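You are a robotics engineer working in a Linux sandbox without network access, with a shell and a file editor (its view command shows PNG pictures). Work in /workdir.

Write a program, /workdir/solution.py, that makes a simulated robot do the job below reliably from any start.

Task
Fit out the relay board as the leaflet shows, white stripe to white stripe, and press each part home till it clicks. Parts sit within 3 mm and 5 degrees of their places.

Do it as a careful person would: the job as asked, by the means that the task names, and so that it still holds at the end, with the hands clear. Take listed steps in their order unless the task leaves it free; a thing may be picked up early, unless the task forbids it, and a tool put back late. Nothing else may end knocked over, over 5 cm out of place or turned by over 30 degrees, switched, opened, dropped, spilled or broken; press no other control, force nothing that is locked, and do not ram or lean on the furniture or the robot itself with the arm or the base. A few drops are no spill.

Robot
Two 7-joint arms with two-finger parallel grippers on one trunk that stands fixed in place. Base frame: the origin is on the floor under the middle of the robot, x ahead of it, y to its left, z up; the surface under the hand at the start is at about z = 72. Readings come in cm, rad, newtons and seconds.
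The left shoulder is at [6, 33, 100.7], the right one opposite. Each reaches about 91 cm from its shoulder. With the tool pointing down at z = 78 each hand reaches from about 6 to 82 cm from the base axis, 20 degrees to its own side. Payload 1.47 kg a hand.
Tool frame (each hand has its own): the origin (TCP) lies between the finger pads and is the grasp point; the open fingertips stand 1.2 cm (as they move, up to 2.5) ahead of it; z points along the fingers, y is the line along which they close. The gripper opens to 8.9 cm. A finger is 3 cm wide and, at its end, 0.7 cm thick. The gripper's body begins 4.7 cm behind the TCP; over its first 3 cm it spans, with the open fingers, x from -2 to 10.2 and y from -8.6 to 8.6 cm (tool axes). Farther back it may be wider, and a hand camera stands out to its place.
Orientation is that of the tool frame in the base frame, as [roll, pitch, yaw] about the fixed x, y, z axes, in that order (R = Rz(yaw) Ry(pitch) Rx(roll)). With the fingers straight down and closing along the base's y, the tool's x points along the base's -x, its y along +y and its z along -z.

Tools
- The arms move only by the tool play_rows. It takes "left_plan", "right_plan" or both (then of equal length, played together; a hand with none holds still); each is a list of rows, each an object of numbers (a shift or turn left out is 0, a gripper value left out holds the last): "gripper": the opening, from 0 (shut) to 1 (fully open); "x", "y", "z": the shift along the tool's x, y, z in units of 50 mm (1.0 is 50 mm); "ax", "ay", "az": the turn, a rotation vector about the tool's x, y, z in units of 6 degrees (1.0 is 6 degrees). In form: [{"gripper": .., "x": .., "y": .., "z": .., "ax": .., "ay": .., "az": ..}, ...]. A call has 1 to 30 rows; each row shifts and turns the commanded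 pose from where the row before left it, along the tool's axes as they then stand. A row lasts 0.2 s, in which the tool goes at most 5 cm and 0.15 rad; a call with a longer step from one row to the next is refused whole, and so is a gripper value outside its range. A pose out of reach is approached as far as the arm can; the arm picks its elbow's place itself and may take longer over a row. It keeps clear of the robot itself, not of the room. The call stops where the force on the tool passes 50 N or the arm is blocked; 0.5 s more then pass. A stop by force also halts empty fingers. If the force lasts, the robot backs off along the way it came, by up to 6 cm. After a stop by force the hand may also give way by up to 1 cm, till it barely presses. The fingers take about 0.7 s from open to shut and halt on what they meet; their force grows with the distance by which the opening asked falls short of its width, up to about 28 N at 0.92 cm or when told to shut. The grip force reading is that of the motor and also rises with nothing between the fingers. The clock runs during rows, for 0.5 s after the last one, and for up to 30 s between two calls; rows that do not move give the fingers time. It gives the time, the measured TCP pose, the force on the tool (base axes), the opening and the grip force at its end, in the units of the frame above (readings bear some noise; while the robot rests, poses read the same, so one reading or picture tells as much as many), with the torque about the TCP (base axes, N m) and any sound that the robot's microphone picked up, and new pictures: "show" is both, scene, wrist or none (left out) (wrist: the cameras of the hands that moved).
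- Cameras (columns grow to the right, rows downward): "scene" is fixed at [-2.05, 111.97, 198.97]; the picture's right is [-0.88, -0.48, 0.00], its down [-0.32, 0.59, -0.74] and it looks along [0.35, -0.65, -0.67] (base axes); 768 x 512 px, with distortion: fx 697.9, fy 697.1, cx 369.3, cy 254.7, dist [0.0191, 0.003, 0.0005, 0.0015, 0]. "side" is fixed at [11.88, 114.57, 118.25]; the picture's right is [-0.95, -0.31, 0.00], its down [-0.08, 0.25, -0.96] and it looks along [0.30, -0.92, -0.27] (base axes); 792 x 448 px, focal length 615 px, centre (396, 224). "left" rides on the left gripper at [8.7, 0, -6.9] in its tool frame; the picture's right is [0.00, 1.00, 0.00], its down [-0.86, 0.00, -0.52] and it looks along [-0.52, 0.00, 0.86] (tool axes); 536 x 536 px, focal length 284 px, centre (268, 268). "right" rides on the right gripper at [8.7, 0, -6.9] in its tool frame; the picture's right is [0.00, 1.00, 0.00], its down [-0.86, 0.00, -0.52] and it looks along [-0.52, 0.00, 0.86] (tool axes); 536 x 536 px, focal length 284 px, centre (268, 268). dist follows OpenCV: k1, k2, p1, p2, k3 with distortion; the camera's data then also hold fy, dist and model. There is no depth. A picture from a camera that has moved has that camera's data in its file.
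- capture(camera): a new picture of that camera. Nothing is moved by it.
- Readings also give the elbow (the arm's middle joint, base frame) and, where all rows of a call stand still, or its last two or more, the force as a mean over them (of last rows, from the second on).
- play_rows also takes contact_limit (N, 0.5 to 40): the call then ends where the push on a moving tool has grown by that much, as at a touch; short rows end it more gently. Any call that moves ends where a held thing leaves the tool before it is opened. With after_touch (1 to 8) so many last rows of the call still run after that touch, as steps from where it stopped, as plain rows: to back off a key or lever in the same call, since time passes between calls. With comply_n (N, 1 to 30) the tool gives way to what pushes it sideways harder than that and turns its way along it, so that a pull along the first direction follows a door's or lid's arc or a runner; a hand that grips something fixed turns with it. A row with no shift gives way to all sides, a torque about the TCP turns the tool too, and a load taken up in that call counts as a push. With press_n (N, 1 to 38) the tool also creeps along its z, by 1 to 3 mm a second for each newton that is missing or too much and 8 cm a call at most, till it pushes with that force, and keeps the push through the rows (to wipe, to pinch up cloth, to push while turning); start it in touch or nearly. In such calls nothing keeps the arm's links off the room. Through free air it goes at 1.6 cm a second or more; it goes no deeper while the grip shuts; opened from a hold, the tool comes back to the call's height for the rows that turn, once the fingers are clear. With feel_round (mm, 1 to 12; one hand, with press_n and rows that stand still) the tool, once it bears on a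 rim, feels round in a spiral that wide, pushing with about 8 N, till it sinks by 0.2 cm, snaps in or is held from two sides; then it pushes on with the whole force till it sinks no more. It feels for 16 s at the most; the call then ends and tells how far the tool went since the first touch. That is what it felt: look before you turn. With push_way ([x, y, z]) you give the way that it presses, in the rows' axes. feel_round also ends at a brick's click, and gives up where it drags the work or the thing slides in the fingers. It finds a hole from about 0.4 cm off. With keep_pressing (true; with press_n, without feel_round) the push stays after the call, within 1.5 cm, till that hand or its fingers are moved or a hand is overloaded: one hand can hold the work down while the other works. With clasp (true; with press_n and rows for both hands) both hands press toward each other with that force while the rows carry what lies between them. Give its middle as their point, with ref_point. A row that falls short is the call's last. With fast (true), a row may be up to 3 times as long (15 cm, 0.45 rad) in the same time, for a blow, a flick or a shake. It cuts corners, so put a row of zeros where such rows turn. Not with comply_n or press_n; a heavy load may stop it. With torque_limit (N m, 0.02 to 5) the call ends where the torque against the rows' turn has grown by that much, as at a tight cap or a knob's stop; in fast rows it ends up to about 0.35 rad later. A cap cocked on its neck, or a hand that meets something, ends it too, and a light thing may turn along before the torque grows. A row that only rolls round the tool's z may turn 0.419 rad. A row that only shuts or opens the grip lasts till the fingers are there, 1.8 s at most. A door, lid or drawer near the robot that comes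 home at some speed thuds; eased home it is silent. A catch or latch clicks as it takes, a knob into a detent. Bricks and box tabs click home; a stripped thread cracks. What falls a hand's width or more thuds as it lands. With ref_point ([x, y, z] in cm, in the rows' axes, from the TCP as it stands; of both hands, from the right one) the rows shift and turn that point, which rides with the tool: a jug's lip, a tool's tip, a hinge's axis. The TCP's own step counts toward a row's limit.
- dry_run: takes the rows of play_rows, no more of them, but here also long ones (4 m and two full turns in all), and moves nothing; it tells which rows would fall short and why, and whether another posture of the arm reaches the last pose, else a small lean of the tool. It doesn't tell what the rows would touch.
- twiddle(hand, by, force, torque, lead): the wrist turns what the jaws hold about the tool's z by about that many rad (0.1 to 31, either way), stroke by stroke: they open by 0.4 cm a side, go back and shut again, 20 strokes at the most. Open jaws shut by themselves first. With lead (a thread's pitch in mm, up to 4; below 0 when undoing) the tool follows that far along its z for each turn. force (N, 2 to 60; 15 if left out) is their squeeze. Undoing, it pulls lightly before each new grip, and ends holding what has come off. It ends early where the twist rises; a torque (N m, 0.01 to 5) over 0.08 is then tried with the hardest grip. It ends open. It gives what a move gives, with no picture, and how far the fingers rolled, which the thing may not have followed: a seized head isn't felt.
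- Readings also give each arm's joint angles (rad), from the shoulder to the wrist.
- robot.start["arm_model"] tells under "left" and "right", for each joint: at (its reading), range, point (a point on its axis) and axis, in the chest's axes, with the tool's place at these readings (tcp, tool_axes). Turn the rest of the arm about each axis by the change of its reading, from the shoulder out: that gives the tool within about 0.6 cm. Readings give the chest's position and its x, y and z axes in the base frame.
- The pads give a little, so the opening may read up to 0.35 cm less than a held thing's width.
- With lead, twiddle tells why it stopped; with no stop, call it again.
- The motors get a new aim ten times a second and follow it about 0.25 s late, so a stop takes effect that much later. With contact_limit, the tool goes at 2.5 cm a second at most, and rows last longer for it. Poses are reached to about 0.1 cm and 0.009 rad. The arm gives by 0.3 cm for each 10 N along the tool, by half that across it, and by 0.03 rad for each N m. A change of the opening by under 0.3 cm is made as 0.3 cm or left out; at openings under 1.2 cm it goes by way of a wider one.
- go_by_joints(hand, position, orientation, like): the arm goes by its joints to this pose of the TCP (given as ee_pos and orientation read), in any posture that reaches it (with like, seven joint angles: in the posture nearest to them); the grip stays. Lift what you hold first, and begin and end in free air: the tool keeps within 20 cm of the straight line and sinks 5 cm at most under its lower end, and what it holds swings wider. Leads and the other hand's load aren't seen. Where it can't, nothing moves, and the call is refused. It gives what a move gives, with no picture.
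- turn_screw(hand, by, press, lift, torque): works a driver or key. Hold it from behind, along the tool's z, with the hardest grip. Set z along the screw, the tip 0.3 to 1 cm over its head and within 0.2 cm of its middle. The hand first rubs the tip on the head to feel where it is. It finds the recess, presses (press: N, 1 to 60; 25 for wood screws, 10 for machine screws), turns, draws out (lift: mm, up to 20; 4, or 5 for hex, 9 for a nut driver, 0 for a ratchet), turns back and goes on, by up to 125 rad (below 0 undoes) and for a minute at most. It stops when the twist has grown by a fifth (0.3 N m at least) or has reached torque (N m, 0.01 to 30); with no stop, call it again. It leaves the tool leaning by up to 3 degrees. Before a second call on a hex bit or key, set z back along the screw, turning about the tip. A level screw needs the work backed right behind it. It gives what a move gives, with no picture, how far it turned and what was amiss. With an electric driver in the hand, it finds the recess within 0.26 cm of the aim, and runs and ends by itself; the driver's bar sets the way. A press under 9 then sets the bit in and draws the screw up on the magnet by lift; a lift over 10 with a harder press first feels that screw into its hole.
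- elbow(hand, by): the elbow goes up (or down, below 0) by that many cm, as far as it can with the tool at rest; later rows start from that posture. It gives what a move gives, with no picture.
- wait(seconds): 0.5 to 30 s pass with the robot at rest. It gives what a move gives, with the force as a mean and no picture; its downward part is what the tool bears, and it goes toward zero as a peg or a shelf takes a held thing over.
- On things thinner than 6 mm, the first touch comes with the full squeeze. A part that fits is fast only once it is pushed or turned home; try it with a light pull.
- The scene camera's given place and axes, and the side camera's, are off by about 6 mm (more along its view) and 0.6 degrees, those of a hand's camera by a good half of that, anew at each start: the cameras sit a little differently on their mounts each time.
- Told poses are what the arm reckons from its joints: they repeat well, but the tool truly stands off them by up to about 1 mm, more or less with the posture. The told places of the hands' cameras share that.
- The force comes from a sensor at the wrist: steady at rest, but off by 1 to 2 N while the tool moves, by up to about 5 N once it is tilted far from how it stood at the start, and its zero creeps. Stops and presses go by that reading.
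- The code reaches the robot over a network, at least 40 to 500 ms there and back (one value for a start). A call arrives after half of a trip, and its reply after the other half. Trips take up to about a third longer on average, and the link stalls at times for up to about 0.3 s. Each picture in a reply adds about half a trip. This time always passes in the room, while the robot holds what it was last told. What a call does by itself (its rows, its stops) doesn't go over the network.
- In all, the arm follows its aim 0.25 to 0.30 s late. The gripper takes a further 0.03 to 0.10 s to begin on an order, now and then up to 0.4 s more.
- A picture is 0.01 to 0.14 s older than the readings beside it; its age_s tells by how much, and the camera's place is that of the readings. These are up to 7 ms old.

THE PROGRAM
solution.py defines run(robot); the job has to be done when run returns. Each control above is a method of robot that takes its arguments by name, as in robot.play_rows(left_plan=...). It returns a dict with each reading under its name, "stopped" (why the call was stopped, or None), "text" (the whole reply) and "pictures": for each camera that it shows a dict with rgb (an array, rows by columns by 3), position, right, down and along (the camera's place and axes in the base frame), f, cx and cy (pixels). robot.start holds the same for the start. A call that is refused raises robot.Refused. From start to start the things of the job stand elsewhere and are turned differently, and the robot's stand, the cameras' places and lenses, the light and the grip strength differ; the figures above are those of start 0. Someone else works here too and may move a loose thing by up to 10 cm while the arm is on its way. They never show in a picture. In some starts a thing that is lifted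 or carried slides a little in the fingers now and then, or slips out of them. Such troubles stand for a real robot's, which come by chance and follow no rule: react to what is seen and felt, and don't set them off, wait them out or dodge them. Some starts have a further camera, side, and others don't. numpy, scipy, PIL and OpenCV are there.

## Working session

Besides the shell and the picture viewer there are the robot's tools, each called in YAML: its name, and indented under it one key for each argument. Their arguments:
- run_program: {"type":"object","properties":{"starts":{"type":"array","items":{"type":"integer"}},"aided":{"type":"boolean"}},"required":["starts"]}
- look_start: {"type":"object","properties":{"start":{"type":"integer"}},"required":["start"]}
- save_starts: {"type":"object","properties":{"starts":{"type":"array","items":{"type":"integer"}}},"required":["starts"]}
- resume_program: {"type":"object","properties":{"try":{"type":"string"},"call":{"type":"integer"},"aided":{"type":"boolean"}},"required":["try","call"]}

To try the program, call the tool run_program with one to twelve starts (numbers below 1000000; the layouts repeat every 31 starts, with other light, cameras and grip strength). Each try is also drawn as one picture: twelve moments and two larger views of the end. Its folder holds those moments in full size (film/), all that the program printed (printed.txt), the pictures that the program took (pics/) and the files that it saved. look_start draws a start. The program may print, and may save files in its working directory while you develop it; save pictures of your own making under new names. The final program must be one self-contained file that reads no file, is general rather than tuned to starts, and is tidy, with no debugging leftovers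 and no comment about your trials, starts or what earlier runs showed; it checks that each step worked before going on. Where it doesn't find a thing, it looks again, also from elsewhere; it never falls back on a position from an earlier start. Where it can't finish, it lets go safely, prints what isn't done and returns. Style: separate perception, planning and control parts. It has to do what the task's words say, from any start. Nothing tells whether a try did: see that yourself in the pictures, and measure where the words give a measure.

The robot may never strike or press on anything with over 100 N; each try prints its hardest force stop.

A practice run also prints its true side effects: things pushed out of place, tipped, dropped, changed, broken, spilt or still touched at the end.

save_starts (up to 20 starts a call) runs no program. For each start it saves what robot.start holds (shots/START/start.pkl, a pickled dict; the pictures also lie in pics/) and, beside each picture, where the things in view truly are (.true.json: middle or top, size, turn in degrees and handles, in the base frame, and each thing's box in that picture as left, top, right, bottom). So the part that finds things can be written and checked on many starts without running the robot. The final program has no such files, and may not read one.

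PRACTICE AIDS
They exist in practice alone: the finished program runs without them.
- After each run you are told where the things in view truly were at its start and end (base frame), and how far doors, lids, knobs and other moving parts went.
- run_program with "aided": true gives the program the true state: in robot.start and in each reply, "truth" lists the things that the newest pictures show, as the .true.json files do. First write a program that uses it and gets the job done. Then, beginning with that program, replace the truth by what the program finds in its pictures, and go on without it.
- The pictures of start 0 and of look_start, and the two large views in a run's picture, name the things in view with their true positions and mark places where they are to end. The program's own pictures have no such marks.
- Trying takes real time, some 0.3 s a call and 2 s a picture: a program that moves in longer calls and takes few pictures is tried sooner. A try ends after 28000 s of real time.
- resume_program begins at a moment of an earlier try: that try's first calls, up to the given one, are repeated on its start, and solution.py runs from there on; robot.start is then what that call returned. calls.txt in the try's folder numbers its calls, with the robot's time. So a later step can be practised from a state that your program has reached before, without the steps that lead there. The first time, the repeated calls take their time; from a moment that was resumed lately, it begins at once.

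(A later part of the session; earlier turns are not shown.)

```bash
cd /workdir/dev/src; cat g_arm.py h_plan.py
```

```text
# ======================================================================================
# Planning: the arms
# ======================================================================================

SHOULDER = np.array([6.0, 33.0, 0.0])
UPPER_ARM = np.array([5.25, 0, 29.3])
FOREARM = np.array([-7.75, 0, 34.25])
WRIST = np.array([-7.6, 0, 24.68])
LOWEST = np.array([-3.0, -1.9, -3.0, 0.55, -3.0, 0.12, -2.98])
HIGHEST = np.array([3.0, 1.9, 3.0, 2.85, 3.0, 2.7, 2.98])
SWIVELS = np.arange(-75, 76, 7.5)
# Balls that cover the left arm: the joint that each rides on, its middle there and its radius.
BALLS = np.array([(1, 0, -8, 0, 6), (1, 0, -5, 9, 5.4), (1, 0, 0, 18, 5), (2, 0, 0, -6, 5),
                  (3, 0, 0, 0, 5.5), (3, 0, 8, 0, 5.6), (3, -4, 6, 6, 5), (3, -7.75, 1, 14, 5),
                  (4, 0, 0, -15, 4.8), (4, 0, -4, -8, 4.8), (4, 0, -7.5, 0, 4.8), (5, 0, 0, 0, 4.6),
                  (6, 0, 0, -10, 4.6), (6, 0, 0, -4, 4.6), (6, 0, 0, 2, 4.6)])
FLANGE = np.array([-1, -1, 1])


def zyz_angles(rotation, sign):
    first = np.arctan2(sign * rotation[..., 1, 2], sign * rotation[..., 0, 2])
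    last = np.arctan2(sign * rotation[..., 2, 1], -sign * rotation[..., 2, 0])
    return np.stack([first, sign * np.arccos(np.clip(rotation[..., 2, 2], -1, 1)), last], -1)


def square_to(v, axis):
    return unit(v - (v * axis).sum(-1, keepdims=True) * axis)


class Arm:
    """The kinematics of one arm; the right one mirrors the left."""

    def __init__(self, side, chest):
        self.side = side
        self.shoulder = np.array(chest) + SHOULDER * [1, side, 1]
        self.signs = np.resize([-side, 1], 7)

    def links(self, joints):
        """Rotations and origins of the seven links."""
        angles, rotations, rotation = np.asarray(joints) * self.signs, [], np.eye(3)
        for j in range(7):
            a, b = (0, 1) if j % 2 == 0 else (2, 0)
            step = np.tile(np.eye(3), angles.shape[:-1] + (1, 1))
            step[..., a, a] = step[..., b, b] = np.cos(angles[..., j])
            step[..., b, a], step[..., a, b] = np.sin(angles[..., j]), -np.sin(angles[..., j])
            rotation = rotation @ step
            rotations.append(rotation)
        shoulder = self.shoulder + 0 * angles[..., :3]
        elbow = shoulder + rotations[2] @ UPPER_ARM
        wrist = elbow + rotations[3] @ FOREARM
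        return rotations, [shoulder, shoulder, shoulder + rotations[2] @ (UPPER_ARM * Z), elbow,
                           wrist, wrist, wrist + rotations[5] @ (WRIST - 15 * Z)]

    def tool(self, joints):
        rotations, origins = self.links(joints)
        return frame(rotations[6] * FLANGE, origins[5] + rotations[5] @ WRIST)

    def balls(self, joints):
        rotations, origins = self.links(joints)
        middles = BALLS[:, 1:4] * [1, self.side, 1]
        return np.stack([origins[j] + rotations[j] @ middle
                         for j, middle in zip(BALLS[:, 0].astype(int), middles)], -2)

    def solve(self, tools):
        """For each tool pose, a posture for every swivel and shoulder bend, and which are valid."""
        tip, pointing = tools[:, None, :3, 3], tools[:, None, :3, 2]
        swivel = np.radians(SWIVELS)[:, None]
        upper, fore = np.linalg.norm(UPPER_ARM), np.linalg.norm(FOREARM)
        to_wrist = tip - WRIST[2] * pointing - self.shoulder + 0 * swivel
        offset = -square_to(to_wrist, pointing)
        for _ in range(30):
            length = np.linalg.norm(to_wrist - WRIST[0] * offset, axis=-1, keepdims=True)
            line = (to_wrist - WRIST[0] * offset) / length
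            up = square_to(Z, line)
            out = np.cos(swivel) * up + np.sin(swivel) * self.side * np.cross(up, line)
            rise, fall = (np.arccos(np.clip((a * a + length ** 2 - b * b) / (2 * a * length), -1, 1))
                          for a, b in ((upper, fore), (fore, upper)))
            rise = rise + np.arctan2(UPPER_ARM[0], UPPER_ARM[2])
            fall = fall + np.arctan2(-FOREARM[0], FOREARM[2])
            fore_axis = np.cos(fall) * line - np.sin(fall) * out
            offset = unit(0.3 * offset - 0.7 * square_to(fore_axis, pointing))
        hinge = np.cross(out, line)
        upper_link, fore_link = (np.stack([np.cross(hinge, axis), hinge, axis], -1) for axis in
                                 (np.cos(rise) * line + np.sin(rise) * out, fore_axis))
        wrist = zyz_angles(np.swapaxes(fore_link, -1, -2) @ (tools[:, None, :3, :3] * FLANGE), 1)
        joints = np.concatenate([np.dstack([zyz_angles(upper_link, sign), rise + fall, wrist])
                                 for sign in (1, -1)], 1) * self.signs
        valid = np.abs(self.tool(joints) - tools[:, None]).max((2, 3)) < 0.01
        return joints, valid & ((joints > LOWEST) & (joints < HIGHEST)).all(-1)
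# ======================================================================================
# Planning: postures, routes, grasps and hand-overs
# ======================================================================================

DOWN = frame(np.diag([1.0, -1.0, -1.0]))
CAMERA_SEAT = np.array([8.7, 0, -6.9])
CAMERA_TILT = 31.1
JOINT_WEIGHTS = np.array([0.5, 1, 0.5, 1, 0.5, 0.5, 0.1])
APPROACH = 6.0
LIFT = 7.0
RELEASE = 0.55
TOUCHY = 0.12

# A goal is a tool pose with the posture to take there. A grasp is the tool's pose in a part's
# frame, with the part's width between the pads and the opening with which to come in.
Goal = namedtuple("Goal", "tool joints cost")
Grasp = namedtuple("Grasp", "pose width opening")
Insertion = namedtuple("Insertion", "cost hand roll lean")
Pick = namedtuple("Pick", "hand grasp goal purpose")
Pass = namedtuple("Pass", "giving taking insertion grasp")


def back_off(tool, distance):
    return tool @ frame(position=np.multiply.outer(distance, -Z))


def raised(tool, height):
    return frame(position=np.multiply.outer(height, Z)) @ tool


def slant(tools):
    """Degrees by which the fingers don't point straight down."""
    return np.degrees(np.arccos(np.clip(-tools[..., 2, 2], -1, 1)))


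def grip_width(kind, closing):
    """A part's width along a direction of its frame."""
    return 2 * (kind.half[0] if kind.round else kind.corners[:, np.abs(closing[:2]).argmax()].max())


def top_grasp(kind, roll, lean, cover):
    """The grasp from above, with the camera turned by roll from the stripe."""
    pose = shift(0, 0, kind.top - cover) @ turn(Z, roll) @ DOWN @ turn(Y, lean)
    width = grip_width(kind, pose[:3, 1])
    spare = PAD_HALF * abs(np.sin(np.radians(lean)))
    return Grasp(back_off(pose, fingertip(width) + 0.6 * spare), width, width + 1.3)


def taking_grasp(kind, giving, insertion):
    """The deepest grasp for an insertion that keeps clear of the giving hand, and its cost."""
    giver = placed(giving.pose, hand_boxes(giving.width))
    for tool in back_off(giving.pose, np.array([0, 2, 5])):
        giver += placed(tool, hand_boxes(giving.width + 2 * RELEASE))
    for less in (0, 0.1, 0.2, 0.3, 0.4):
        taking = top_grasp(kind, insertion.roll, insertion.lean, kind.covers[1] - less)
        tools = back_off(taking.pose, np.array([0, 2, APPROACH]))
        if all(clearance(tools, hand_boxes(width), giver, 0.3).min() > 0.2
               for width in (taking.width, taking.opening)):
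            return taking, 3 * less
    return None, None


def passing_grasps(part):
    """Tool poses in a part's frame that pinch its pin end and leave its top free.

    Returns the poses, the widths and the costs.
    """
    kind, rows = part.kind, []
    rolls = np.arange(0, 360, 10) if kind.round else np.add.outer((0, 90, 180, 270), (0, -5, 5, -10, 10))
    from_side = frame(np.c_[-Z, -Y, -X])
    lying = abs(part.pose[2, 2]) < 0.7
    for roll, lean in itertools.product(rolls.ravel(), [-5, 5, *range(-40, 41, 10)]):
        facing = turn(Z, roll) @ from_side @ turn(Y, lean)
        tilt = slant(part.pose @ facing)
        if tilt > (42 if lying else 72):
            continue
        width = grip_width(kind, facing[:3, 1])
        square = roll if kind.round else 90 * np.round(roll / 90)
        deep = 0.35 if kind.round else grip_width(kind, turn(Z, square)[:3, 0]) / 2
        faces = [ground_grid((0.05 - deep, deep), (0.05 - kind.top, kind.top), side * width / 2, 0.1)
                 for side in (1, -1)]
        faces = carry(turn(Z, square), np.reshape(faces, (2, -1, 3))[..., [0, 2, 1]])
        edge = kind.covers[0] - kind.top - 0.6 * deep * np.tan(np.radians(abs(lean)))
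        pivot = shift(0, 0, edge) @ facing @ shift(PAD_HALF, 0, 0)
        local = carry(inverse(pivot), faces)
        depths = np.arange(-1.0, (1.0 if kind.round else deep) + 0.1, 0.1)
        under = (np.abs(local[..., 0]) < PAD_HALF) & (local[..., 2] < depths[:, None, None])
        full = 2 * deep * kind.covers[0]
        for depth, area in zip(depths, 0.01 * under.sum(2).min(1)):
            if area > min(0.6 * full, 0.9) * (1.5 if kind.round else 1):
                cost = 2 * max(0, 1 - area / full) + (tilt / 35) ** 2 + (lean / 25) ** 2 * lying
                cost += abs(roll - square) / 6 + kind.round * max(0, 0.9 - depth)
                rows.append((back_off(pivot, fingertip(width) - depth), width, cost))
    return rows


def any_grasps(part):
    """Tool poses in a part's frame whose pads meet it at two places opposite each other.

    Such a grasp is good enough to carry the part elsewhere. Returns what passing_grasps does.
    """
    rows, skin = [], part.kind.surface
    asides, depths = np.array(list(itertools.product(np.arange(-1.6, 1.7, 0.4),
                                                     np.arange(-1.2, 1.3, 0.2)))).T
    leans = [np.eye(4)] + [turn(Z, way) @ turn(X, tilt) @ turn(Z, -way)
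                           for tilt in (15, 30) for way in range(0, 360, 60)]
    heading = np.degrees(np.arctan2(part.pose[1, 2], part.pose[0, 2]))
    for lean, yaw in itertools.product(leans, range(0, 180, 10)):
        facing = frame(part.pose[:3, :3].T) @ turn(Z, heading) @ lean @ turn(Z, yaw) @ DOWN
        local = carry(inverse(facing), skin)
        x, y, z = local.T
        inward = np.minimum(PAD_HALF - np.abs(x - asides[:, None]), depths[:, None] - z)
        ends, rims, patches = [], 0, []
        for side in (1, -1):
            reach = np.where(inward > 0.22, side * y, -9)
            ends.append(reach.max(1))
            rims = np.maximum(rims, np.where(inward > -0.08, side * y, -9).max(1) - ends[-1])
            touching = (reach > ends[-1][:, None] - 0.05)[..., None]
            patches.append([pick(np.where(touching, local[:, ::2], far), 1)
                            for pick, far in ((np.min, 9), (np.max, -9))])
        (low_a, high_a), (low_b, high_b) = patches
        overlap = np.minimum(high_a, high_b) - np.maximum(low_a, low_b)
        width = np.ceil((ends[0] + ends[1]) * 10) / 10
        skew = np.linalg.norm(np.minimum(overlap, 0), axis=1) / np.maximum(width, 0.1)
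        cost = 6 * skew - np.clip(overlap, 0, 0.7).sum(1) + (slant(lean @ DOWN) / 35) ** 2
        cost += 0.5 * np.abs(asides) + np.maximum(0, 0.5 - depths)
        for i in np.nonzero((width > 0.7) & (rims < 0.07) & (skew < 0.3))[0]:
            pose = facing @ shift(asides[i], (ends[0][i] - ends[1][i]) / 2,
                                  depths[i] - fingertip(width[i]))
            rows += [(pose, width[i], cost[i]), (pose @ turn(Z, 180), width[i], cost[i])]
    return rows


class Planner:
    """Chooses poses and postures that the arms reach and that keep clear of everything."""

    def __init__(self, room, hands):
        self.room, self.hands = room, hands
        self.rests = {}
        for hand in hands.values():
            tool = shift(36, 33 * hand.arm.side, room.table + 26) @ turn(Z, 140 * hand.arm.side) @ DOWN
            self.rests[hand] = self.reach(hand, tool[None], alone=True)

    def other(self, hand):
        return self.hands[OTHER[hand.name]]

    def arm_gap(self, hand, joints, other_joints=None):
        """For each posture, the gap between the arm and the room or the other arm."""
        balls, other = hand.arm.balls(joints), self.other(hand)
        boxes = [box for box in self.room.obstacles() if box.pose[2, 3] + box.half[2] > self.room.table + 9]
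        boxes.append(self.room.slab(4))
        gaps = np.min([box_distance(box, balls) for box in boxes], 0)
        if other_joints is not None:
            between_arms = np.linalg.norm(balls[..., None, :] - other.arm.balls(other_joints), axis=-1)
            hand_gaps = [box_distance(b, balls) for b in placed(other.arm.tool(other_joints), other.boxes)]
            gaps = np.min([gaps, (between_arms - BALLS[:, 4]).min(-1) - 2, np.min(hand_gaps, 0) - 1], 0)
        return (gaps - BALLS[:, 4]).min(-1)

    def reach(self, hand, tools, other_joints=None, alone=False):
        """The best posture at the first tool pose from which the arm follows the rest, or None."""
        joints, valid = hand.arm.solve(tools)
        valid = valid.all(0) & (np.abs(joints - joints[0]).max((0, 2)) < 0.9)
        if not valid.any():
            return None
        joints, swivel = joints[:, valid], np.tile(SWIVELS, 2)[valid]
        if other_joints is None and not alone:
            other_joints = self.other(hand).joints
        gap = self.arm_gap(hand, joints, other_joints).min(0)
        strain = 4 * np.maximum(0, 0.95 - joints[..., 3]) + 4 * np.maximum(0, 0.5 - joints[..., 5])
        strain += 3 * np.maximum(0, np.abs(joints[..., [0, 2, 4, 6]]) - [2.6, 1.8, 2.6, 2.6]).sum(-1)
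        cost = strain.max(0) + 0.3 * np.maximum(0, 4 - gap) + (swivel / 45) ** 2
        total = np.where(gap > 0.8, cost + 0.4 * np.abs(joints[0] - hand.joints) @ JOINT_WEIGHTS, np.inf)
        best = total.argmin()
        return Goal(tools[0], joints[0, best], cost[best]) if gap[best] > 0.8 else None

    def surroundings(self, hand):
        """What a travelling hand has to keep clear of."""
        other = self.other(hand)
        return self.room.obstacles() + [self.room.slab(3.2)] + placed(other.tool, other.boxes)

    def route(self, hand, goal):
        """Postures through which the arm gets to a goal by its joints, or None."""
        obstacles, other = self.surroundings(hand), self.other(hand)
        other_balls = other.arm.balls(other.joints)

        def gaps(joints):
            tools = hand.arm.tool(joints)
            inside = carry(inverse(tools), other_balls)
            to_arm = np.min([box_distance(box, inside) - BALLS[:, 4] for box in hand.boxes], (0, 2))
            to_room = np.minimum(clearance(tools, hand.boxes, obstacles), to_arm - 1)
            return np.c_[to_room, self.arm_gap(hand, joints, other.joints)]

        at_start, at_goal = gaps(np.array([hand.joints, goal.joints]))
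        if at_goal.min() < 0.4:
            return None
        needed = np.minimum(1.8, np.minimum(at_start, at_goal) - 0.15)

        @functools.cache
        def clear(i, j):
            steps = int(np.abs(stops[i] - stops[j]) @ [25, 40, 25, 30, 15, 20, 8]) + 3
            joints = np.linspace(stops[i], stops[j], min(steps, 90))
            path = hand.arm.tool(joints)[:, :3, 3]
            stray = np.linalg.norm(path - np.linspace(path[0], path[-1], len(path)), axis=1).max()
            if stray > 17 or path[:, 2].min() < path[[0, -1], 2].min() - 4:
                return False
            return not hand.refused(stops[i], stops[j]) and (gaps(joints) > needed).all()

        stops = [hand.joints, goal.joints]
        if clear(0, 1):
            return stops[1:]
        for share in (0, 0.5, 1):
            joints = hand.joints + share * (goal.joints - hand.joints)
            tool = hand.arm.tool(joints)
            inward = unit((hand.arm.shoulder + 30 * X - tool[:3, 3]) * [1, 0.5, 0])
            moves = [back * inward + up * Z for back, up in ((0, 5), (6, 5), (4, 12), (14, 10), (24, 14))]
            for postures, valid in zip(*hand.arm.solve(frame(position=np.array(moves)) @ tool)):
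                if valid.any():
                    postures = postures[valid]
                    cost = np.abs(postures - joints).sum(1)
                    cost += np.maximum(0, 3 - self.arm_gap(hand, postures, other.joints))
                    stops.append(postures[cost.argmin()])
        vias = range(2, len(stops))
        paths = [(0, i, 1) for i in vias] + [(0, *pair, 1) for pair in itertools.permutations(vias, 2)]
        paths.sort(key=lambda path: len(path) + np.abs(np.diff([stops[i] for i in path], axis=0)).sum())
        for path in paths:
            if all(clear(i, j) for i, j in zip(path, path[1:])):
                return [stops[i] for i in path[1:]]
        return None

    def looks(self, hand, target, distance, yaw, earlier=()):
        """Goals from which the camera sees a place, the best first; yaw is the camera's side."""
        off_axis = np.radians(CAMERA_TILT - (12 if distance > 21 else 3))
        outward = unit((target - hand.arm.shoulder) * [1, 1, 0])
        options = list(itertools.product(range(-165, 181, 15), (0, 12, 24, 36, -12), (1, 1.25)))
        turned, lean, farther = np.array(options).T
        tools = turn(np.cross(outward, Z), lean) @ turn(Z, yaw + turned) @ DOWN
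        rays = tools[:, :3, :3] @ [np.sin(off_axis), 0, -np.cos(off_axis)]
        eyes = target + distance * farther[:, None] * rays
        tools[:, :3, 3] = eyes - tools[:, :3, :3] @ CAMERA_SEAT
        cost = np.abs(turned) / 40 + np.abs(lean) / 18 + 4 * (farther - 1)
        for view in earlier:
            cost += 10 * np.maximum(0, 0.65 - np.linalg.norm(rays - unit(view.eye - target), axis=1))
        cost += 5 * hidden(eyes, target + Z, [b for b in self.room.fixtures] + [self.room.slab(-1)])
        free = clearance(tools, hand.boxes, self.surroundings(hand)) > 1.8
        for i in sorted(np.nonzero(free)[0], key=cost.__getitem__):
            goal = self.reach(hand, tools[[i]])
            if goal and goal.cost < 3:
                yield goal

    def insertions(self, part, socket):
        """The ways in which a hand can hold a part to press it into its socket, the best first."""
        kind, obstacles = part.kind, self.room.obstacles(part)
        seat, found = self.room.seat(kind, socket), []
        rolls = range(-105, 106, 15) if kind.round else (0, 90, 180, 270)
        for roll, lean in itertools.product(rolls, (0, 8, -8, 16, -16)):
            grasp = top_grasp(kind, roll, lean, kind.covers[1])
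            tools = raised(seat @ grasp.pose, np.array([APPROACH, 2, -0.3]))
            boxes = hand_boxes(grasp.width + 2 * RELEASE)
            gap = clearance(tools, boxes, obstacles).min()
            cost = abs(lean) / 12 + max(0, 1 - gap)
            cost += abs(roll) / 60 if kind.round else (grasp.width > grip_width(kind, X)) * 0.5
            for hand in self.hands.values():
                goal = gap > 0.25 and self.reach(hand, tools, alone=True)
                if goal:
                    found.append(Insertion(cost + goal.cost, hand, roll, lean))
        return sorted(found, key=lambda insertion: insertion.cost)

    def passes(self, giver, kind, grasp, insertions):
        """Ways to pass on a part that the giver has in this grasp, the best first."""
        taker, choices = self.other(giver), []
        for insertion in [insertion for insertion in insertions if insertion.hand is taker][:25]:
            taking, cost = taking_grasp(kind, grasp, insertion)
            if taking:
                choices.append((insertion.cost + cost, insertion, taking))
        side, options = giver.arm.side, []
        for (cost, insertion, taking), tip, swing, spin, (x, y, z) in itertools.product(
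                sorted(choices, key=lambda choice: choice[0])[:5], (25, 35, 45, 55, 65), (0, 25, -25), (0, 25, -25),
                ((45, 0, 10), (45, 0, 13), (51, 0, 13), (39, 0, 11), (45, 8, 12), (45, -8, 12))):
            part = turn(Z, swing) @ turn(X, -side * tip) @ turn(Z, 90 * side) @ DOWN @ inverse(grasp.pose)
            part = frame(part[:3, :3], (x, y, self.room.table + z)) @ turn(Z, spin)
            slants = slant(part @ np.array([grasp.pose, taking.pose]))
            extra = ((slants / 45) ** 2).sum() + abs(swing) / 50 + (abs(x - 45) + abs(y) + z) / 20
            options.append((cost + extra, part, insertion, taking))
        options.sort(key=lambda option: option[0])
        obstacles = self.room.obstacles() + [self.room.slab(2)]
        for _, part, insertion, taking in options[:150]:
            giving = back_off(part @ grasp.pose, np.array([0, APPROACH]))
            coming = back_off(part @ taking.pose, np.array([APPROACH, 0]))
            if clearance(np.r_[giving, coming], hand_boxes(4.5), obstacles).min() > 1.5:
                give = self.reach(giver, giving, alone=True)
                take = give and give.cost < 1.5 and self.reach(taker, coming, give.joints)
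                if take and take.cost < 1.5:
                    yield Pass(give, take, insertion, taking)

    def picks(self, part, insertions):
        """Ways to pick a part up, the best first: to insert it, to pass it on, or to shift it."""
        kind, obstacles = part.kind, self.room.obstacles(part)
        for _, hand, roll, lean in insertions if part.pose[2, 2] > 0.9 else ():
            grasp = top_grasp(kind, roll, lean, kind.covers[1])
            tools = back_off(part.pose @ grasp.pose, np.array([APPROACH, 2, 0]))
            goal = self.reach(hand, tools, alone=True)
            if goal and clearance(tools, hand_boxes(grasp.opening), obstacles).min() > TOUCHY:
                yield Pick(hand, grasp, goal, "insert")
        givers = {self.other(insertion.hand): insertion.cost for insertion in insertions[::-1]}
        for hand, grasp, goal in itertools.islice(self.grasps(part, passing_grasps(part), givers), 20):
            if next(self.passes(hand, kind, grasp, insertions), None):
                yield Pick(hand, grasp, goal, "pass")
        either = dict.fromkeys(self.hands.values(), 0)
        for hand, grasp, goal in itertools.islice(self.grasps(part, any_grasps(part), either), 20):
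            if next(self.set_downs(hand, part, grasp), None):
                yield Pick(hand, grasp, goal, "shift")

    def grasps(self, part, rows, hands):
        """Those of the grasps that one of the hands can make; hands maps each to an extra cost."""
        if not rows:
            return
        poses, widths, costs = map(np.array, zip(*rows))
        tools, obstacles, options = part.pose @ poses, self.room.obstacles(part), []
        for width in set(widths):
            rows = np.nonzero(widths == width)[0]
            rows = rows[clearance(tools[rows], hand_boxes(width), [self.room.slab(0)]) > 0.13]
            shut = clearance(tools[rows], hand_boxes(width), obstacles, 0.6)
            rows, shut = rows[shut > TOUCHY], shut[shut > TOUCHY]
            for spare in (0.6, 0.35, 0.22) if len(rows) else ():
                boxes = hand_boxes(width + 2 * spare)
                gap = np.min([shut] + [clearance(back_off(tools[rows], distance), boxes, obstacles, 0.6)
                                       for distance in (0, 2.5, APPROACH)], 0)
                cost = costs[rows] + 3 * (0.6 - spare) + 4 * (0.6 - gap)
                options += [(c + extra, i, hand, width + 2 * spare) for c, i, g in zip(cost, rows, gap)
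                            if g > TOUCHY for hand, extra in hands.items()]
        options.sort(key=lambda option: option[0])
        tried, queue = set(), []
        for cost, i, hand, opening in options + [(np.inf, None, None, None)]:
            while queue and queue[0][0] <= cost:
                yield heapq.heappop(queue)[2]
            key = hand and (hand.name, *np.round(poses[i, :3, :3], 2).ravel())
            if key and key not in tried:
                tried.add(key)
                way = np.array([back_off(tools[i], APPROACH), tools[i], raised(tools[i], LIFT)])
                goal = self.reach(hand, way, self.rests[self.other(hand)].joints)
                if goal and self.clear_of_rest(hand, tools[i]):
                    found = hand, Grasp(poses[i], widths[i], opening), goal
                    heapq.heappush(queue, (cost + goal.cost, len(tried), found))

    def clear_of_rest(self, hand, tool):
        """Whether a hand at this pose, or above it, keeps clear of the other at rest."""
        resting = placed(self.rests[self.other(hand)].tool, hand_boxes(FULL_OPEN))
        return clearance(raised(tool, np.array([0, 8.0])), hand_boxes(FULL_OPEN), resting, 4.0).min() > 3.5

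    def set_downs(self, hand, part, grasp):
        """Goals above bare table, with the tool pose that lays the part down there."""
        room, kind = self.room, part.kind
        facing = frame(hand.tool[:3, :3]) @ inverse(grasp.pose) if hand.load else part.pose
        up = facing[2, :3] * ([1, 1, abs(facing[2, 2]) > 0.8] if kind.round else 1)
        if not kind.round or up[2]:
            up = np.sign(up) * (np.abs(up) == np.abs(up).max())
        flat = frame(Rotation.align_vectors(Z, unit(up))[0].as_matrix())
        heading = np.degrees(np.arctan2(-flat[1, 2], -flat[0, 2]))
        lowest = kind.half[0] if kind.round and not up[2] else -carry(flat, kind.corners)[:, 2].min()
        spots = ground_grid((34, 56), (-22, 23), room.table, 2.0).reshape(-1, 3)
        bare = ndimage.uniform_filter(np.float32(room.bare > 0.4 * room.seen), 9)
        cells = ((spots - room.grid[0, 0])[:, :2] / 0.5).astype(int)
        gap = np.min([box_distance(box, spots + Z) for box in room.obstacles(part)], 0)
        cost = np.maximum(0, 7 - gap) + np.linalg.norm(spots[:, :2] - [44, 0], axis=1) / 8
        cost += 5 * (1 - bare[cells[:, 0], cells[:, 1]])
        boxes = hand_boxes(grasp.width + 2 * RELEASE)
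        for i, yaw in itertools.product(cost.argsort()[:8], (0, 45, -45, 90, -90, 135, -135, 180)):
            tool = shift(spots[i] + lowest * Z) @ turn(Z, yaw - heading) @ flat @ grasp.pose
            tool = raised(tool, max(0, 0.1 - clearance(tool[None], boxes, [room.slab(0)])[0]))
            tools = raised(tool, np.array([APPROACH, 0]))
            if clearance(tools, boxes, room.obstacles(part)).min() > 0.5 and self.clear_of_rest(hand, tool):
                goal = self.reach(hand, tools, self.rests[self.other(hand)].joints)
                if goal and goal.cost < 1.5:
                    yield goal
```

```bash
cd /workdir/dev/src; cat i_control.py j_job.py
```

```text
# ======================================================================================
# Control: the robot's tools
# ======================================================================================

ROW_SHIFT, ROW_TURN, MOST_ROWS = 5.0, np.radians(6), 30
Load = namedtuple("Load", "part grasp")


class Setback(Exception):
    """A step didn't go as planned."""


class Blocked(Setback):
    """The hands can't get at a place; the arguments are a text, the part at hand and the place."""


class Hand:
    """One arm with its gripper and camera, as last read."""

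    def __init__(self, name, start):
        self.name, self.camera = name, Camera()
        self.arm = Arm(1 if name == "left" else -1, start["chest position"])
        self.load, self.way_out, self.refusals = None, None, []
        self.read(start)
        self.aim = self.tool

    def read(self, reply):
        turned = Rotation.from_euler("xyz", reply[self.name + "_orientation"]).as_matrix()
        self.tool = frame(turned, reply[self.name + "_ee_pos"])
        self.joints = np.array(reply[self.name + "_joint angles"])
        self.width = reply[self.name + "_width"]

    @property
    def boxes(self):
        """What rides on the tool, in its frame."""
        held = placed(inverse(self.load.grasp.pose), self.load.part.kind.boxes) if self.load else []
        return hand_boxes(self.width) + held

    @property
    def load_pose(self):
        return self.tool @ inverse(self.load.grasp.pose)

    def take(self, part, grasp, pose):
        """Notes that the fingers have shut on a part that is now at this pose."""
        grasp = grasp._replace(pose=inverse(pose) @ self.tool)
        self.load, part.state = Load(part, grasp), "held"

    @property
    def empty(self):
        return self.width < 0.6

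    def grips(self, grasp):
        return -0.5 < self.width - grasp.width < 0.35

    def refused(self, start, end):
        return any(np.abs(np.r_[start, end] - way).max() < 0.15 for way in self.refusals)


class Rig:
    """Plays the robot's tools and keeps the hands' readings."""

    def __init__(self, robot):
        self.robot, self.clicked = robot, False
        self.hands = {name: Hand(name, robot.start) for name in HANDS}

    def note(self, reply):
        for hand in self.hands.values():
            hand.read(reply)
        self.clicked |= bool(re.search("heard.*(snap|click)", reply["text"]))
        return reply["stopped"]

    def picture(self, hand):
        picture = self.robot.capture(camera=hand.name)["pictures"][hand.name]
        tools = {name: each.tool for name, each in self.hands.items()}
        widths = {name: each.width for name, each in self.hands.items()}
        return View(hand.name, hand.camera, picture, tools, widths)

    def play(self, hand, rows, **options):
        try:
            return self.note(self.robot.play_rows(**{hand.name + "_plan": rows}, **options))
        except self.robot.Refused as refusal:
            raise Setback(f"the {hand.name} arm refused a move: {refusal}") from None

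    def slide(self, hand, *tools, step=3.5, **options):
        """Moves the tool in straight lines through the poses; returns why it stopped short."""
        poses = [hand.aim]
        for tool in tools:
            start, (distance, angle) = poses[-1], apart(poses[-1], tool)
            count = min(int(max(distance / step, angle / 7)) + 1, MOST_ROWS // len(tools))
            poses += [between(start, tool, (i + 1) / count) for i in range(count)]
        poses = np.array(poses)
        moves = untwist(inverse(poses[:-1]) @ poses[1:]) / np.repeat([ROW_SHIFT, ROW_TURN], 3)
        rows = [dict(zip(("x", "y", "z", "ax", "ay", "az"), move.tolist())) for move in moves]
        stopped = self.play(hand, rows, **options)
        hand.aim = hand.tool if stopped or apart(hand.tool, tools[-1])[0] > 0.5 else tools[-1]
        return stopped

    def grip(self, hand, opening):
        self.play(hand, [{"gripper": float(np.clip(opening / FULL_OPEN, 0, 1))}])

    def open(self, hand, opening):
        if abs(hand.width - opening) > 0.15:
            self.grip(hand, opening)

    def swing(self, hand, tool, posture):
        """Goes to a pose by the joints; False if the robot refuses."""
        try:
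            stopped = self.note(self.robot.go_by_joints(
                hand=hand.name, position=tool[:3, 3].tolist(), like=posture.tolist(),
                orientation=Rotation.from_matrix(tool[:3, :3]).as_euler("xyz").tolist()))
        except self.robot.Refused:
            hand.refusals.append(np.r_[hand.joints, posture])
            return False
        arrived = apart(hand.tool, tool)[0] < 0.8
        hand.aim = tool if arrived and not stopped else hand.tool
        if hand.load and hand.empty:
            raise Setback(f"the {hand.load.part.kind.name} slipped out of the {hand.name} hand")
        if stopped or not arrived:
            raise Setback(f"the {hand.name} arm didn't get where it was sent: {stopped}")
        return True

    def press(self, hand, force, **options):
        """Pushes straight down with a force, from where the tool is in touch."""
        way = (hand.tool[:3, :3].T @ -Z).tolist()
        self.play(hand, [{"z": 0.0}] * 10, press_n=force, push_way=way, **options)
        hand.aim = hand.tool
# ======================================================================================
# Control: the job
# ======================================================================================

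ATTEMPTS = 12
HOVER = BLADE_LENGTH + 0.7
# Looks of the left hand, mirrored for the right: the place from the board's middle, the camera's
# side and its distance.
BOARD_LOOKS = [((0, 3, 0), 180, 26), ((0, 3, 0), 90, 22), ((-3, 4, 0), 15, 21), ((-2, 4, 0), -90, 24)]
TABLE_LOOKS = [((-22, 22, -2), -150, 36), ((0, 30, -2), -140, 36), ((2, 22, -2), 140, 34),
               ((-20, 3, -2), 90, 30)]


class Job:
    """The steps of the job; each checks its result and raises Setback if that is amiss."""

    def __init__(self, robot):
        self.rig = Rig(robot)
        self.hands = list(self.rig.hands.values())
        wall = min((hand.arm.balls(hand.joints)[:, 1] - BALLS[:, 4]).min() for hand in self.hands)
        self.room = Room(wall - 0.3, np.random.default_rng(0))
        self.planner = Planner(self.room, self.rig.hands)
        self.other, self.last_seen = self.planner.other, None

    # ---------------------------------------------------------------- getting about

    def go(self, hand, goal):
        """Takes a hand to a goal through free air; False if there is no way."""
        for _ in range(6):
            postures = goal and self.planner.route(hand, goal)
            if not postures:
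                return False
            tools = [hand.arm.tool(posture) for posture in postures[:-1]] + [goal.tool]
            if all(self.rig.swing(hand, tool, posture) for tool, posture in zip(tools, postures)):
                return True
        return False

    def park(self, hand):
        rest = self.planner.rests[hand]
        if apart(hand.tool, rest.tool)[0] > 1 and not self.go(hand, rest):
            self.rig.slide(hand, raised(hand.aim, 6), contact_limit=10)
            if not self.go(hand, self.planner.reach(hand, rest.tool[None])):
                raise Setback(f"the {hand.name} arm has no way to its rest")

    def leave(self, hand):
        """Draws a hand straight back from the work."""
        way_out, hand.way_out = hand.way_out, None
        if way_out is not None:
            self.rig.slide(hand, way_out)

    def check_load(self, hand):
        if hand.empty:
            raise Setback(f"the {hand.load.part.kind.name} slipped out of the {hand.name} hand")

    # ---------------------------------------------------------------- looking

    def look(self, hand, target, distance, yaw, earlier=()):
        """A list with a view of a place, or an empty one if the hand can't get one."""
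        self.park(self.other(hand))
        self.rig.open(hand, FULL_OPEN)
        for goal in itertools.islice(self.planner.looks(hand, target, distance, yaw, earlier), 4):
            if self.go(hand, goal):
                return [self.rig.picture(hand)]
        return []

    def look_round(self, hand, looks, turned=0):
        side, views = hand.arm.side, []
        for place, yaw, distance in looks:
            target = self.room.board[:3, 3] + np.multiply(place, [1, side, 1])
            views += self.look(hand, target, distance, side * yaw + turned)
        return views

    def seek_board(self):
        left, right = self.hands
        for hand, x, y, yaw in ((left, 60, -3, 170), (left, 56, 12, -150), (right, 58, -18, 160),
                                (right, 55, 0, -150), (left, 50, 25, 150)):
            for view in self.look(hand, np.array([x, y, self.room.table]), 38, yaw):
                board = find_board(view, self.room.rng)
                if board is not None:
                    return shift(board[:3, 3]) @ turn(Z, np.degrees(untwist(board)[5])), view
        raise Setback("the board is nowhere to be seen")

    def survey(self):
        """Finds the board, sets the cameras right by it and maps the table."""
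        room = self.room
        board, first = self.seek_board()
        room.set_board(board)
        near, far = [first], []
        for hand in self.hands:
            near += self.look_round(hand, BOARD_LOOKS)
            room.set_board(calibrate(near + far, room.board, room.rng))
            room.map_table([view for view in near if view.hand == hand.name])
            for look in TABLE_LOOKS:
                views = self.look_round(hand, [look])
                room.map_table(views)
                far += views
        room.set_board(calibrate(near + far, room.board, room.rng))
        room.find_fixtures(far + [first])
        room.map_table([])
        room.find_parts(near + far)

    def search(self, kind, near):
        """Looks for a missing part, first round the place where it last was."""
        room, views = self.room, []
        if near is not None:
            place = np.array([*near[:2], room.table + 1])
            hand = self.nearer(place)
            for yaw in (180, 90 * hand.arm.side, 0):
                views += self.look(hand, place, 30, yaw, views)
                if len(views) > 1 and self.review(kind, views):
                    return
        for turned in (0, 50):
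            for hand in self.hands:
                views += self.look_round(hand, TABLE_LOOKS + BOARD_LOOKS[:2], turned)
                if self.review(kind, views):
                    return
        raise Setback(f"the {kind.name} is nowhere to be seen")

    def review(self, kind, views):
        self.room.check_parts(views, self.room.parts)
        self.room.find_parts(views)
        return self.room.loose(kind)

    def nearer(self, place):
        return min(self.hands, key=lambda hand: np.linalg.norm(place - hand.arm.shoulder))

    def inspect(self, part, hand):
        """Two close views of a part, by which it and its neighbours are refitted."""
        room, views = self.room, []
        heading = np.degrees(np.arctan2(part.pose[1, 2], part.pose[0, 2]))
        for turned in (50, -50):
            views += self.look(hand, part.place, 18, heading + turned, views)
        if len(views) < 2:
            hand = self.other(hand)
            for turned in (50, -50):
                views += self.look(hand, part.place, 20, heading + turned, views)
        room.check_parts(views, [part], afresh=part)
        room.check_parts(views, [other for other in room.parts
                                 if other is not part and np.linalg.norm(other.place - part.place) < 9])
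        if part not in room.parts:
            room.find_parts(views)
            raise Setback(f"the {part.kind.name} isn't where it was")
        return views

    def sight_load(self, hand, views):
        """Measures anew how a part sits in a hand, by the first view above all."""
        self.check_load(hand)
        (part, grasp), expected = hand.load, hand.load_pose
        kind, place = part.kind, expected[:3, 3]
        finder = self.room.finder(kind, place, views, part)
        sighting = finder.near(expected)
        if sighting.support < 0.5:
            sighting = max(sighting, finder.anyhow(place), key=merit)
        if sighting.support < 0.35:
            raise Setback(f"the {kind.name} can't be made out in the hand")
        seen = kind.nearest(sighting.pose, expected)
        starts = [seen] + [expected] * int(apart(seen, expected)[1] < 20)
        fit = max((fit_pinched(kind, start, hand.tool, views) for start in starts),
                  key=lambda fit: fit.support)
        pose = fit.pose if fit.support > sighting.support - 0.15 else seen
        if len(views) > 1:
            pose = fit_part(kind, pose, views[:1], [], (2, 1.5), [0.05] * 3 + [0.003] * 3).pose
        else:
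            slid = np.linalg.norm(views[0].at_depth(pose[:3, 3], place) - place) > 0.22
            pose = frame(pose[:3, :3], views[0].at_depth(pose[:3, 3], place, 0.12 if slid else 0.35))
        hand.take(part, grasp, pose)

    # ---------------------------------------------------------------- handling

    def pick(self, part, insertions):
        """Picks a part up; returns the plan by which it did."""
        guess = next(self.planner.picks(part, insertions), None)
        views = self.inspect(part, guess.hand if guess else self.nearer(part.place))
        for plan in itertools.islice(self.planner.picks(part, insertions), 6):
            self.park(self.other(plan.hand))
            self.rig.open(plan.hand, plan.grasp.opening)
            if self.go(plan.hand, plan.goal):
                break
        else:
            raise Blocked(f"there is no way to take the {part.kind.name}", part, part.place)
        hand, grasp, known = plan.hand, plan.grasp, self.room.known(part)
        view = self.rig.picture(hand)
        fit = fit_part(part.kind, part.pose, [view], known, (4, 2.5, 1.5), [0.1] * 3 + [0.02] * 3)
        if fit.support < 0.35 or apart(fit.pose, part.pose)[0] > 0.4:
            self.room.parts.remove(part)
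            raise Setback(f"the {part.kind.name} has moved")
        part.pose = fit_part(part.kind, fit.pose, [view] + views, known, (2, 1.5)).pose
        tool = part.pose @ grasp.pose
        tool = raised(tool, max(0, 0.13 - clearance(tool[None], hand_boxes(grasp.width),
                                                    [self.room.slab(0)])[0]))
        hand.way_out = back_off(tool, APPROACH)
        if self.rig.slide(hand, back_off(tool, APPROACH - 1.5), tool, step=1.0, contact_limit=6):
            if apart(hand.tool, tool)[0] > 0.3:
                raise Setback(f"the fingers met something on their way to the {part.kind.name}")
            self.rig.slide(hand, back_off(hand.tool, 0.15))
        self.rig.grip(hand, 0)
        squarely = plan.purpose != "shift"
        if hand.empty or squarely and not hand.grips(grasp):
            self.rig.grip(hand, max(grasp.opening, hand.width + 0.6))
            raise Setback(f"the fingers missed the {part.kind.name}")
        hand.take(part, grasp, settled(part.kind, part.pose, hand.tool) if squarely else part.pose)
        if self.rig.slide(hand, raised(tool, 1.5), step=0.5, contact_limit=12) and not hand.empty:
            self.release(hand, "loose")
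            raise Setback(f"the {part.kind.name} is caught on something")
        hand.way_out = raised(tool, LIFT)
        self.leave(hand)
        self.check_load(hand)
        return plan

    def set_down(self, hand):
        """Lays the held part on a free spot of the table."""
        self.park(self.other(hand))
        part = hand.load.part
        for goal in itertools.islice(self.planner.set_downs(hand, part, hand.load.grasp), 6):
            if self.go(hand, goal):
                break
        else:
            raise Setback(f"there is no place to lay the {part.kind.name} down")
        self.check_load(hand)
        hand.way_out = goal.tool
        self.rig.slide(hand, raised(goal.tool, -APPROACH - 0.1), step=0.6, contact_limit=4)
        self.release(hand, "loose")
        self.leave(hand)

    def release(self, hand, state):
        part = hand.load.part
        part.pose, part.state, hand.load = hand.load_pose, state, None
        self.rig.grip(hand, hand.width + 2 * RELEASE)

    def present(self, giver, insertions):
        """Brings both hands to a hand-over; returns its plan."""
        taker, (part, grasp) = self.other(giver), giver.load
        for plan in itertools.islice(self.planner.passes(giver, part.kind, grasp, insertions), 8):
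            if apart(giver.tool, plan.giving.tool)[0] > 0.2:
                self.park(taker)
                if not self.go(giver, plan.giving):
                    continue
            self.check_load(giver)
            self.rig.open(taker, FULL_OPEN)
            if self.go(taker, plan.taking):
                return plan
        raise Setback(f"there is no way to pass the {part.kind.name} on")

    def pass_on(self, giver, insertions):
        """Passes the held part to the other hand, which takes it by its top."""
        taker, part = self.other(giver), giver.load.part
        for _ in range(3):
            plan = self.present(giver, insertions)
            self.sight_load(giver, [self.rig.picture(taker), self.rig.picture(giver)])
            grasp, _ = taking_grasp(part.kind, giver.load.grasp, plan.insertion)
            if grasp and apart(back_off(giver.load_pose @ grasp.pose, APPROACH), taker.tool)[1] < 22:
                break
        else:
            raise Setback(f"the {part.kind.name} sits badly for passing on")
        pose = giver.load_pose
        tool = pose @ grasp.pose
        taker.way_out = back_off(tool, APPROACH)
        self.rig.grip(taker, grasp.opening)
        if self.rig.slide(taker, back_off(tool, APPROACH - 1.5), tool, step=1.0, contact_limit=6):
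            raise Setback(f"the fingers met something on their way to the {part.kind.name}")
        self.rig.grip(taker, 0)
        if not taker.grips(grasp):
            self.rig.grip(taker, max(grasp.opening, taker.width + 0.6))
            raise Setback(f"the fingers missed the {part.kind.name}")
        taker.take(part, grasp, settled(part.kind, pose, taker.tool))
        taker.way_out, giver.way_out = None, back_off(giver.aim, APPROACH)
        self.release(giver, "held")
        self.leave(giver)
        self.check_load(taker)
        return taker

    def line_up(self, hand, socket):
        """Hovers over the socket and returns the part's seat as this hand's camera sees it."""
        kind = hand.load.part.kind
        seat = self.room.seat(kind, socket)
        if self.rig.slide(hand, raised(seat @ hand.load.grasp.pose, HOVER), step=1.5, contact_limit=6):
            raise Setback(f"something is in the way above {socket}")
        view = self.rig.picture(hand)
        self.sight_load(hand, [view])
        cover = self.room.known()[len(BOARD):] + placed(hand.load_pose, kind.boxes)
        fit = fit_board(view, self.room.board, (5, 3, 2, 1.5), cover)
        if fit.support < 0.4:
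            return seat
        mouth, seen = (carry(board, np.r_[SOCKETS[socket], 0]) for board in (self.room.board, fit.pose))
        return shift(view.at_depth(seen, mouth) - mouth) @ seat

    def insert(self, hand, socket):
        """Sets the held part's blades into the socket and presses it home."""
        part, grasp = hand.load
        self.park(self.other(hand))
        tools = raised(self.room.seat(part.kind, socket) @ grasp.pose, np.array([APPROACH, 2, -0.3]))
        if not self.go(hand, self.planner.reach(hand, tools)):
            raise Setback(f"there is no way to {socket}")
        self.check_load(hand)
        hand.way_out, self.rig.clicked = tools[0], False
        for _ in range(4):
            seat = self.line_up(hand, socket)
            tool = seat @ hand.load.grasp.pose
            gap = clearance(tool[None], hand_boxes(hand.width + 2 * RELEASE), self.room.obstacles())
            if apart(tool, tools[2])[1] > 20 or gap < 0.1:
                raise Setback(f"the {part.kind.name} sits badly in the hand")
            self.rig.slide(hand, raised(tool, HOVER - 0.2))
            self.rig.slide(hand, raised(tool, -0.3), step=0.2, contact_limit=3.5)
            self.check_load(hand)
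            if not self.rig.clicked:
                self.rig.press(hand, 24, feel_round=3.5)
            entered = hand.tool[2, 3] - tool[2, 3] < 0.65 * BLADE_LENGTH
            if entered and not self.rig.clicked:
                self.rig.press(hand, 32, comply_n=2)
            if entered or self.rig.clicked:
                break
            self.rig.slide(hand, raised(hand.tool, 0.8))
        else:
            raise Setback(f"the {part.kind.name} doesn't go into {socket}")
        hand.way_out = raised(hand.tool, APPROACH)
        self.release(hand, "loose")
        self.leave(hand)
        seat = self.room.seat(part.kind, socket)
        distance, angle = self.misfit(part, seat, [self.rig.picture(hand)])
        if not self.rig.clicked or distance > 0.5 or angle > 8:
            if distance > 1.2 or angle > 20:
                raise Setback(f"the {part.kind.name} stands badly in {socket}")
            self.press_top(hand, part, socket)
        part.state, part.pose = "seated", seat

    def misfit(self, part, seat, views):
        """By how far and how many degrees the views show a part to be off its seat."""
        sighting = self.room.finder(part.kind, part.place, views, part).near(part.pose)
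        if sighting.support < 0.4:
            return np.inf, np.inf
        pose = part.kind.nearest(sighting.pose, seat)
        if len(views) == 1:
            pose = frame(pose[:3, :3], views[0].at_depth(pose[:3, 3], seat[:3, 3], 0.8))
        return apart(pose, seat)

    def press_top(self, hand, part, socket):
        """Presses a part that stands in its socket home with the shut fingertips."""
        seat = self.room.seat(part.kind, socket)
        top = carry(seat, part.kind.top * Z)
        tool = frame(hand.aim[:3, :3], top - fingertip(0) * hand.aim[:3, 2])
        self.rig.grip(hand, 0)
        hand.way_out = raised(tool, APPROACH)
        self.rig.slide(hand, raised(tool, 2.0), raised(tool, -0.3), step=0.3, contact_limit=4)
        self.rig.press(hand, 32, comply_n=2)
        proud = hand.tool[2, 3] - tool[2, 3]
        self.leave(hand)
        if not self.rig.clicked and abs(proud) > 0.2:
            raise Setback(f"the {part.kind.name} doesn't click into {socket}")

    # ---------------------------------------------------------------- the whole

    def recover(self):
        """Gets both hands clear and empty."""
        for hand in self.hands:
            hand.refusals.clear()
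            self.last_seen = hand.tool[:3, 3] if hand.load else self.last_seen
            self.leave(hand)
        for hand in self.hands:
            if hand.load and hand.empty:
                self.room.parts.remove(hand.load.part)
                hand.load = None
            if hand.load:
                self.set_down(hand)

    def make_room(self, part, place):
        """Shifts the loose part that lies nearest to a place, other than the given one."""
        others = [other for other in self.room.parts if other.state == "loose"
                  and other is not part and np.linalg.norm(other.place - place) < 8]
        if others:
            other = min(others, key=lambda other: np.linalg.norm(other.place - place) + other.failures)
            other.failures += 1
            self.set_down(self.pick(other, []).hand)

    def attempt(self, kind, socket):
        """One go at getting a part into a socket; False if it has only been laid elsewhere."""
        room = self.room
        if not room.loose(kind):
            self.search(kind, self.last_seen)
        part = min(room.loose(kind), key=lambda part: part.failures)
        self.last_seen, part.failures = part.place, part.failures + 1
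        insertions, seat = self.planner.insertions(part, socket), room.seat(kind, socket)
        above = raised(seat, np.array([1.2, 3]))
        if not insertions or clearance(above, kind.hull, room.obstacles(part)).min() < 0.3:
            raise Blocked(f"something lies in the way at {socket}", part, seat[:3, 3])
        plan = self.pick(part, insertions)
        if plan.purpose == "shift":
            part.failures -= 1
            self.set_down(plan.hand)
            return False
        hand = plan.hand if plan.purpose == "insert" else self.pass_on(plan.hand, insertions)
        self.insert(hand, socket)
        return True

    def fit(self, kind, socket):
        """Gets a part of this kind into a socket; False if that fails time and again."""
        self.last_seen, blocked = None, None
        for _ in range(ATTEMPTS):
            try:
                self.recover()
                if blocked:
                    self.make_room(*blocked)
                blocked = None
                if self.attempt(kind, socket):
                    return True
            except Setback as setback:
                print(f"{socket}: {setback.args[0]}")
                blocked = setback.args[1:] if isinstance(setback, Blocked) else None
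        return False

    def finish(self):
        for step in (self.recover, *(functools.partial(self.park, hand) for hand in self.hands)):
            try:
                step()
            except Setback as setback:
                print(setback)


def run(robot):
    job, to_do = Job(robot), list(LEAFLET_ORDER)
    try:
        job.survey()
        to_do = [(name, socket) for name, socket in to_do if not job.fit(KINDS[name], socket)]
    except Setback as setback:
        print(setback)
    job.finish()
    for name, socket in to_do:
        print(f"Not done: {name} into {socket}")
    if not to_do:
        print("All parts are pressed home.")
```

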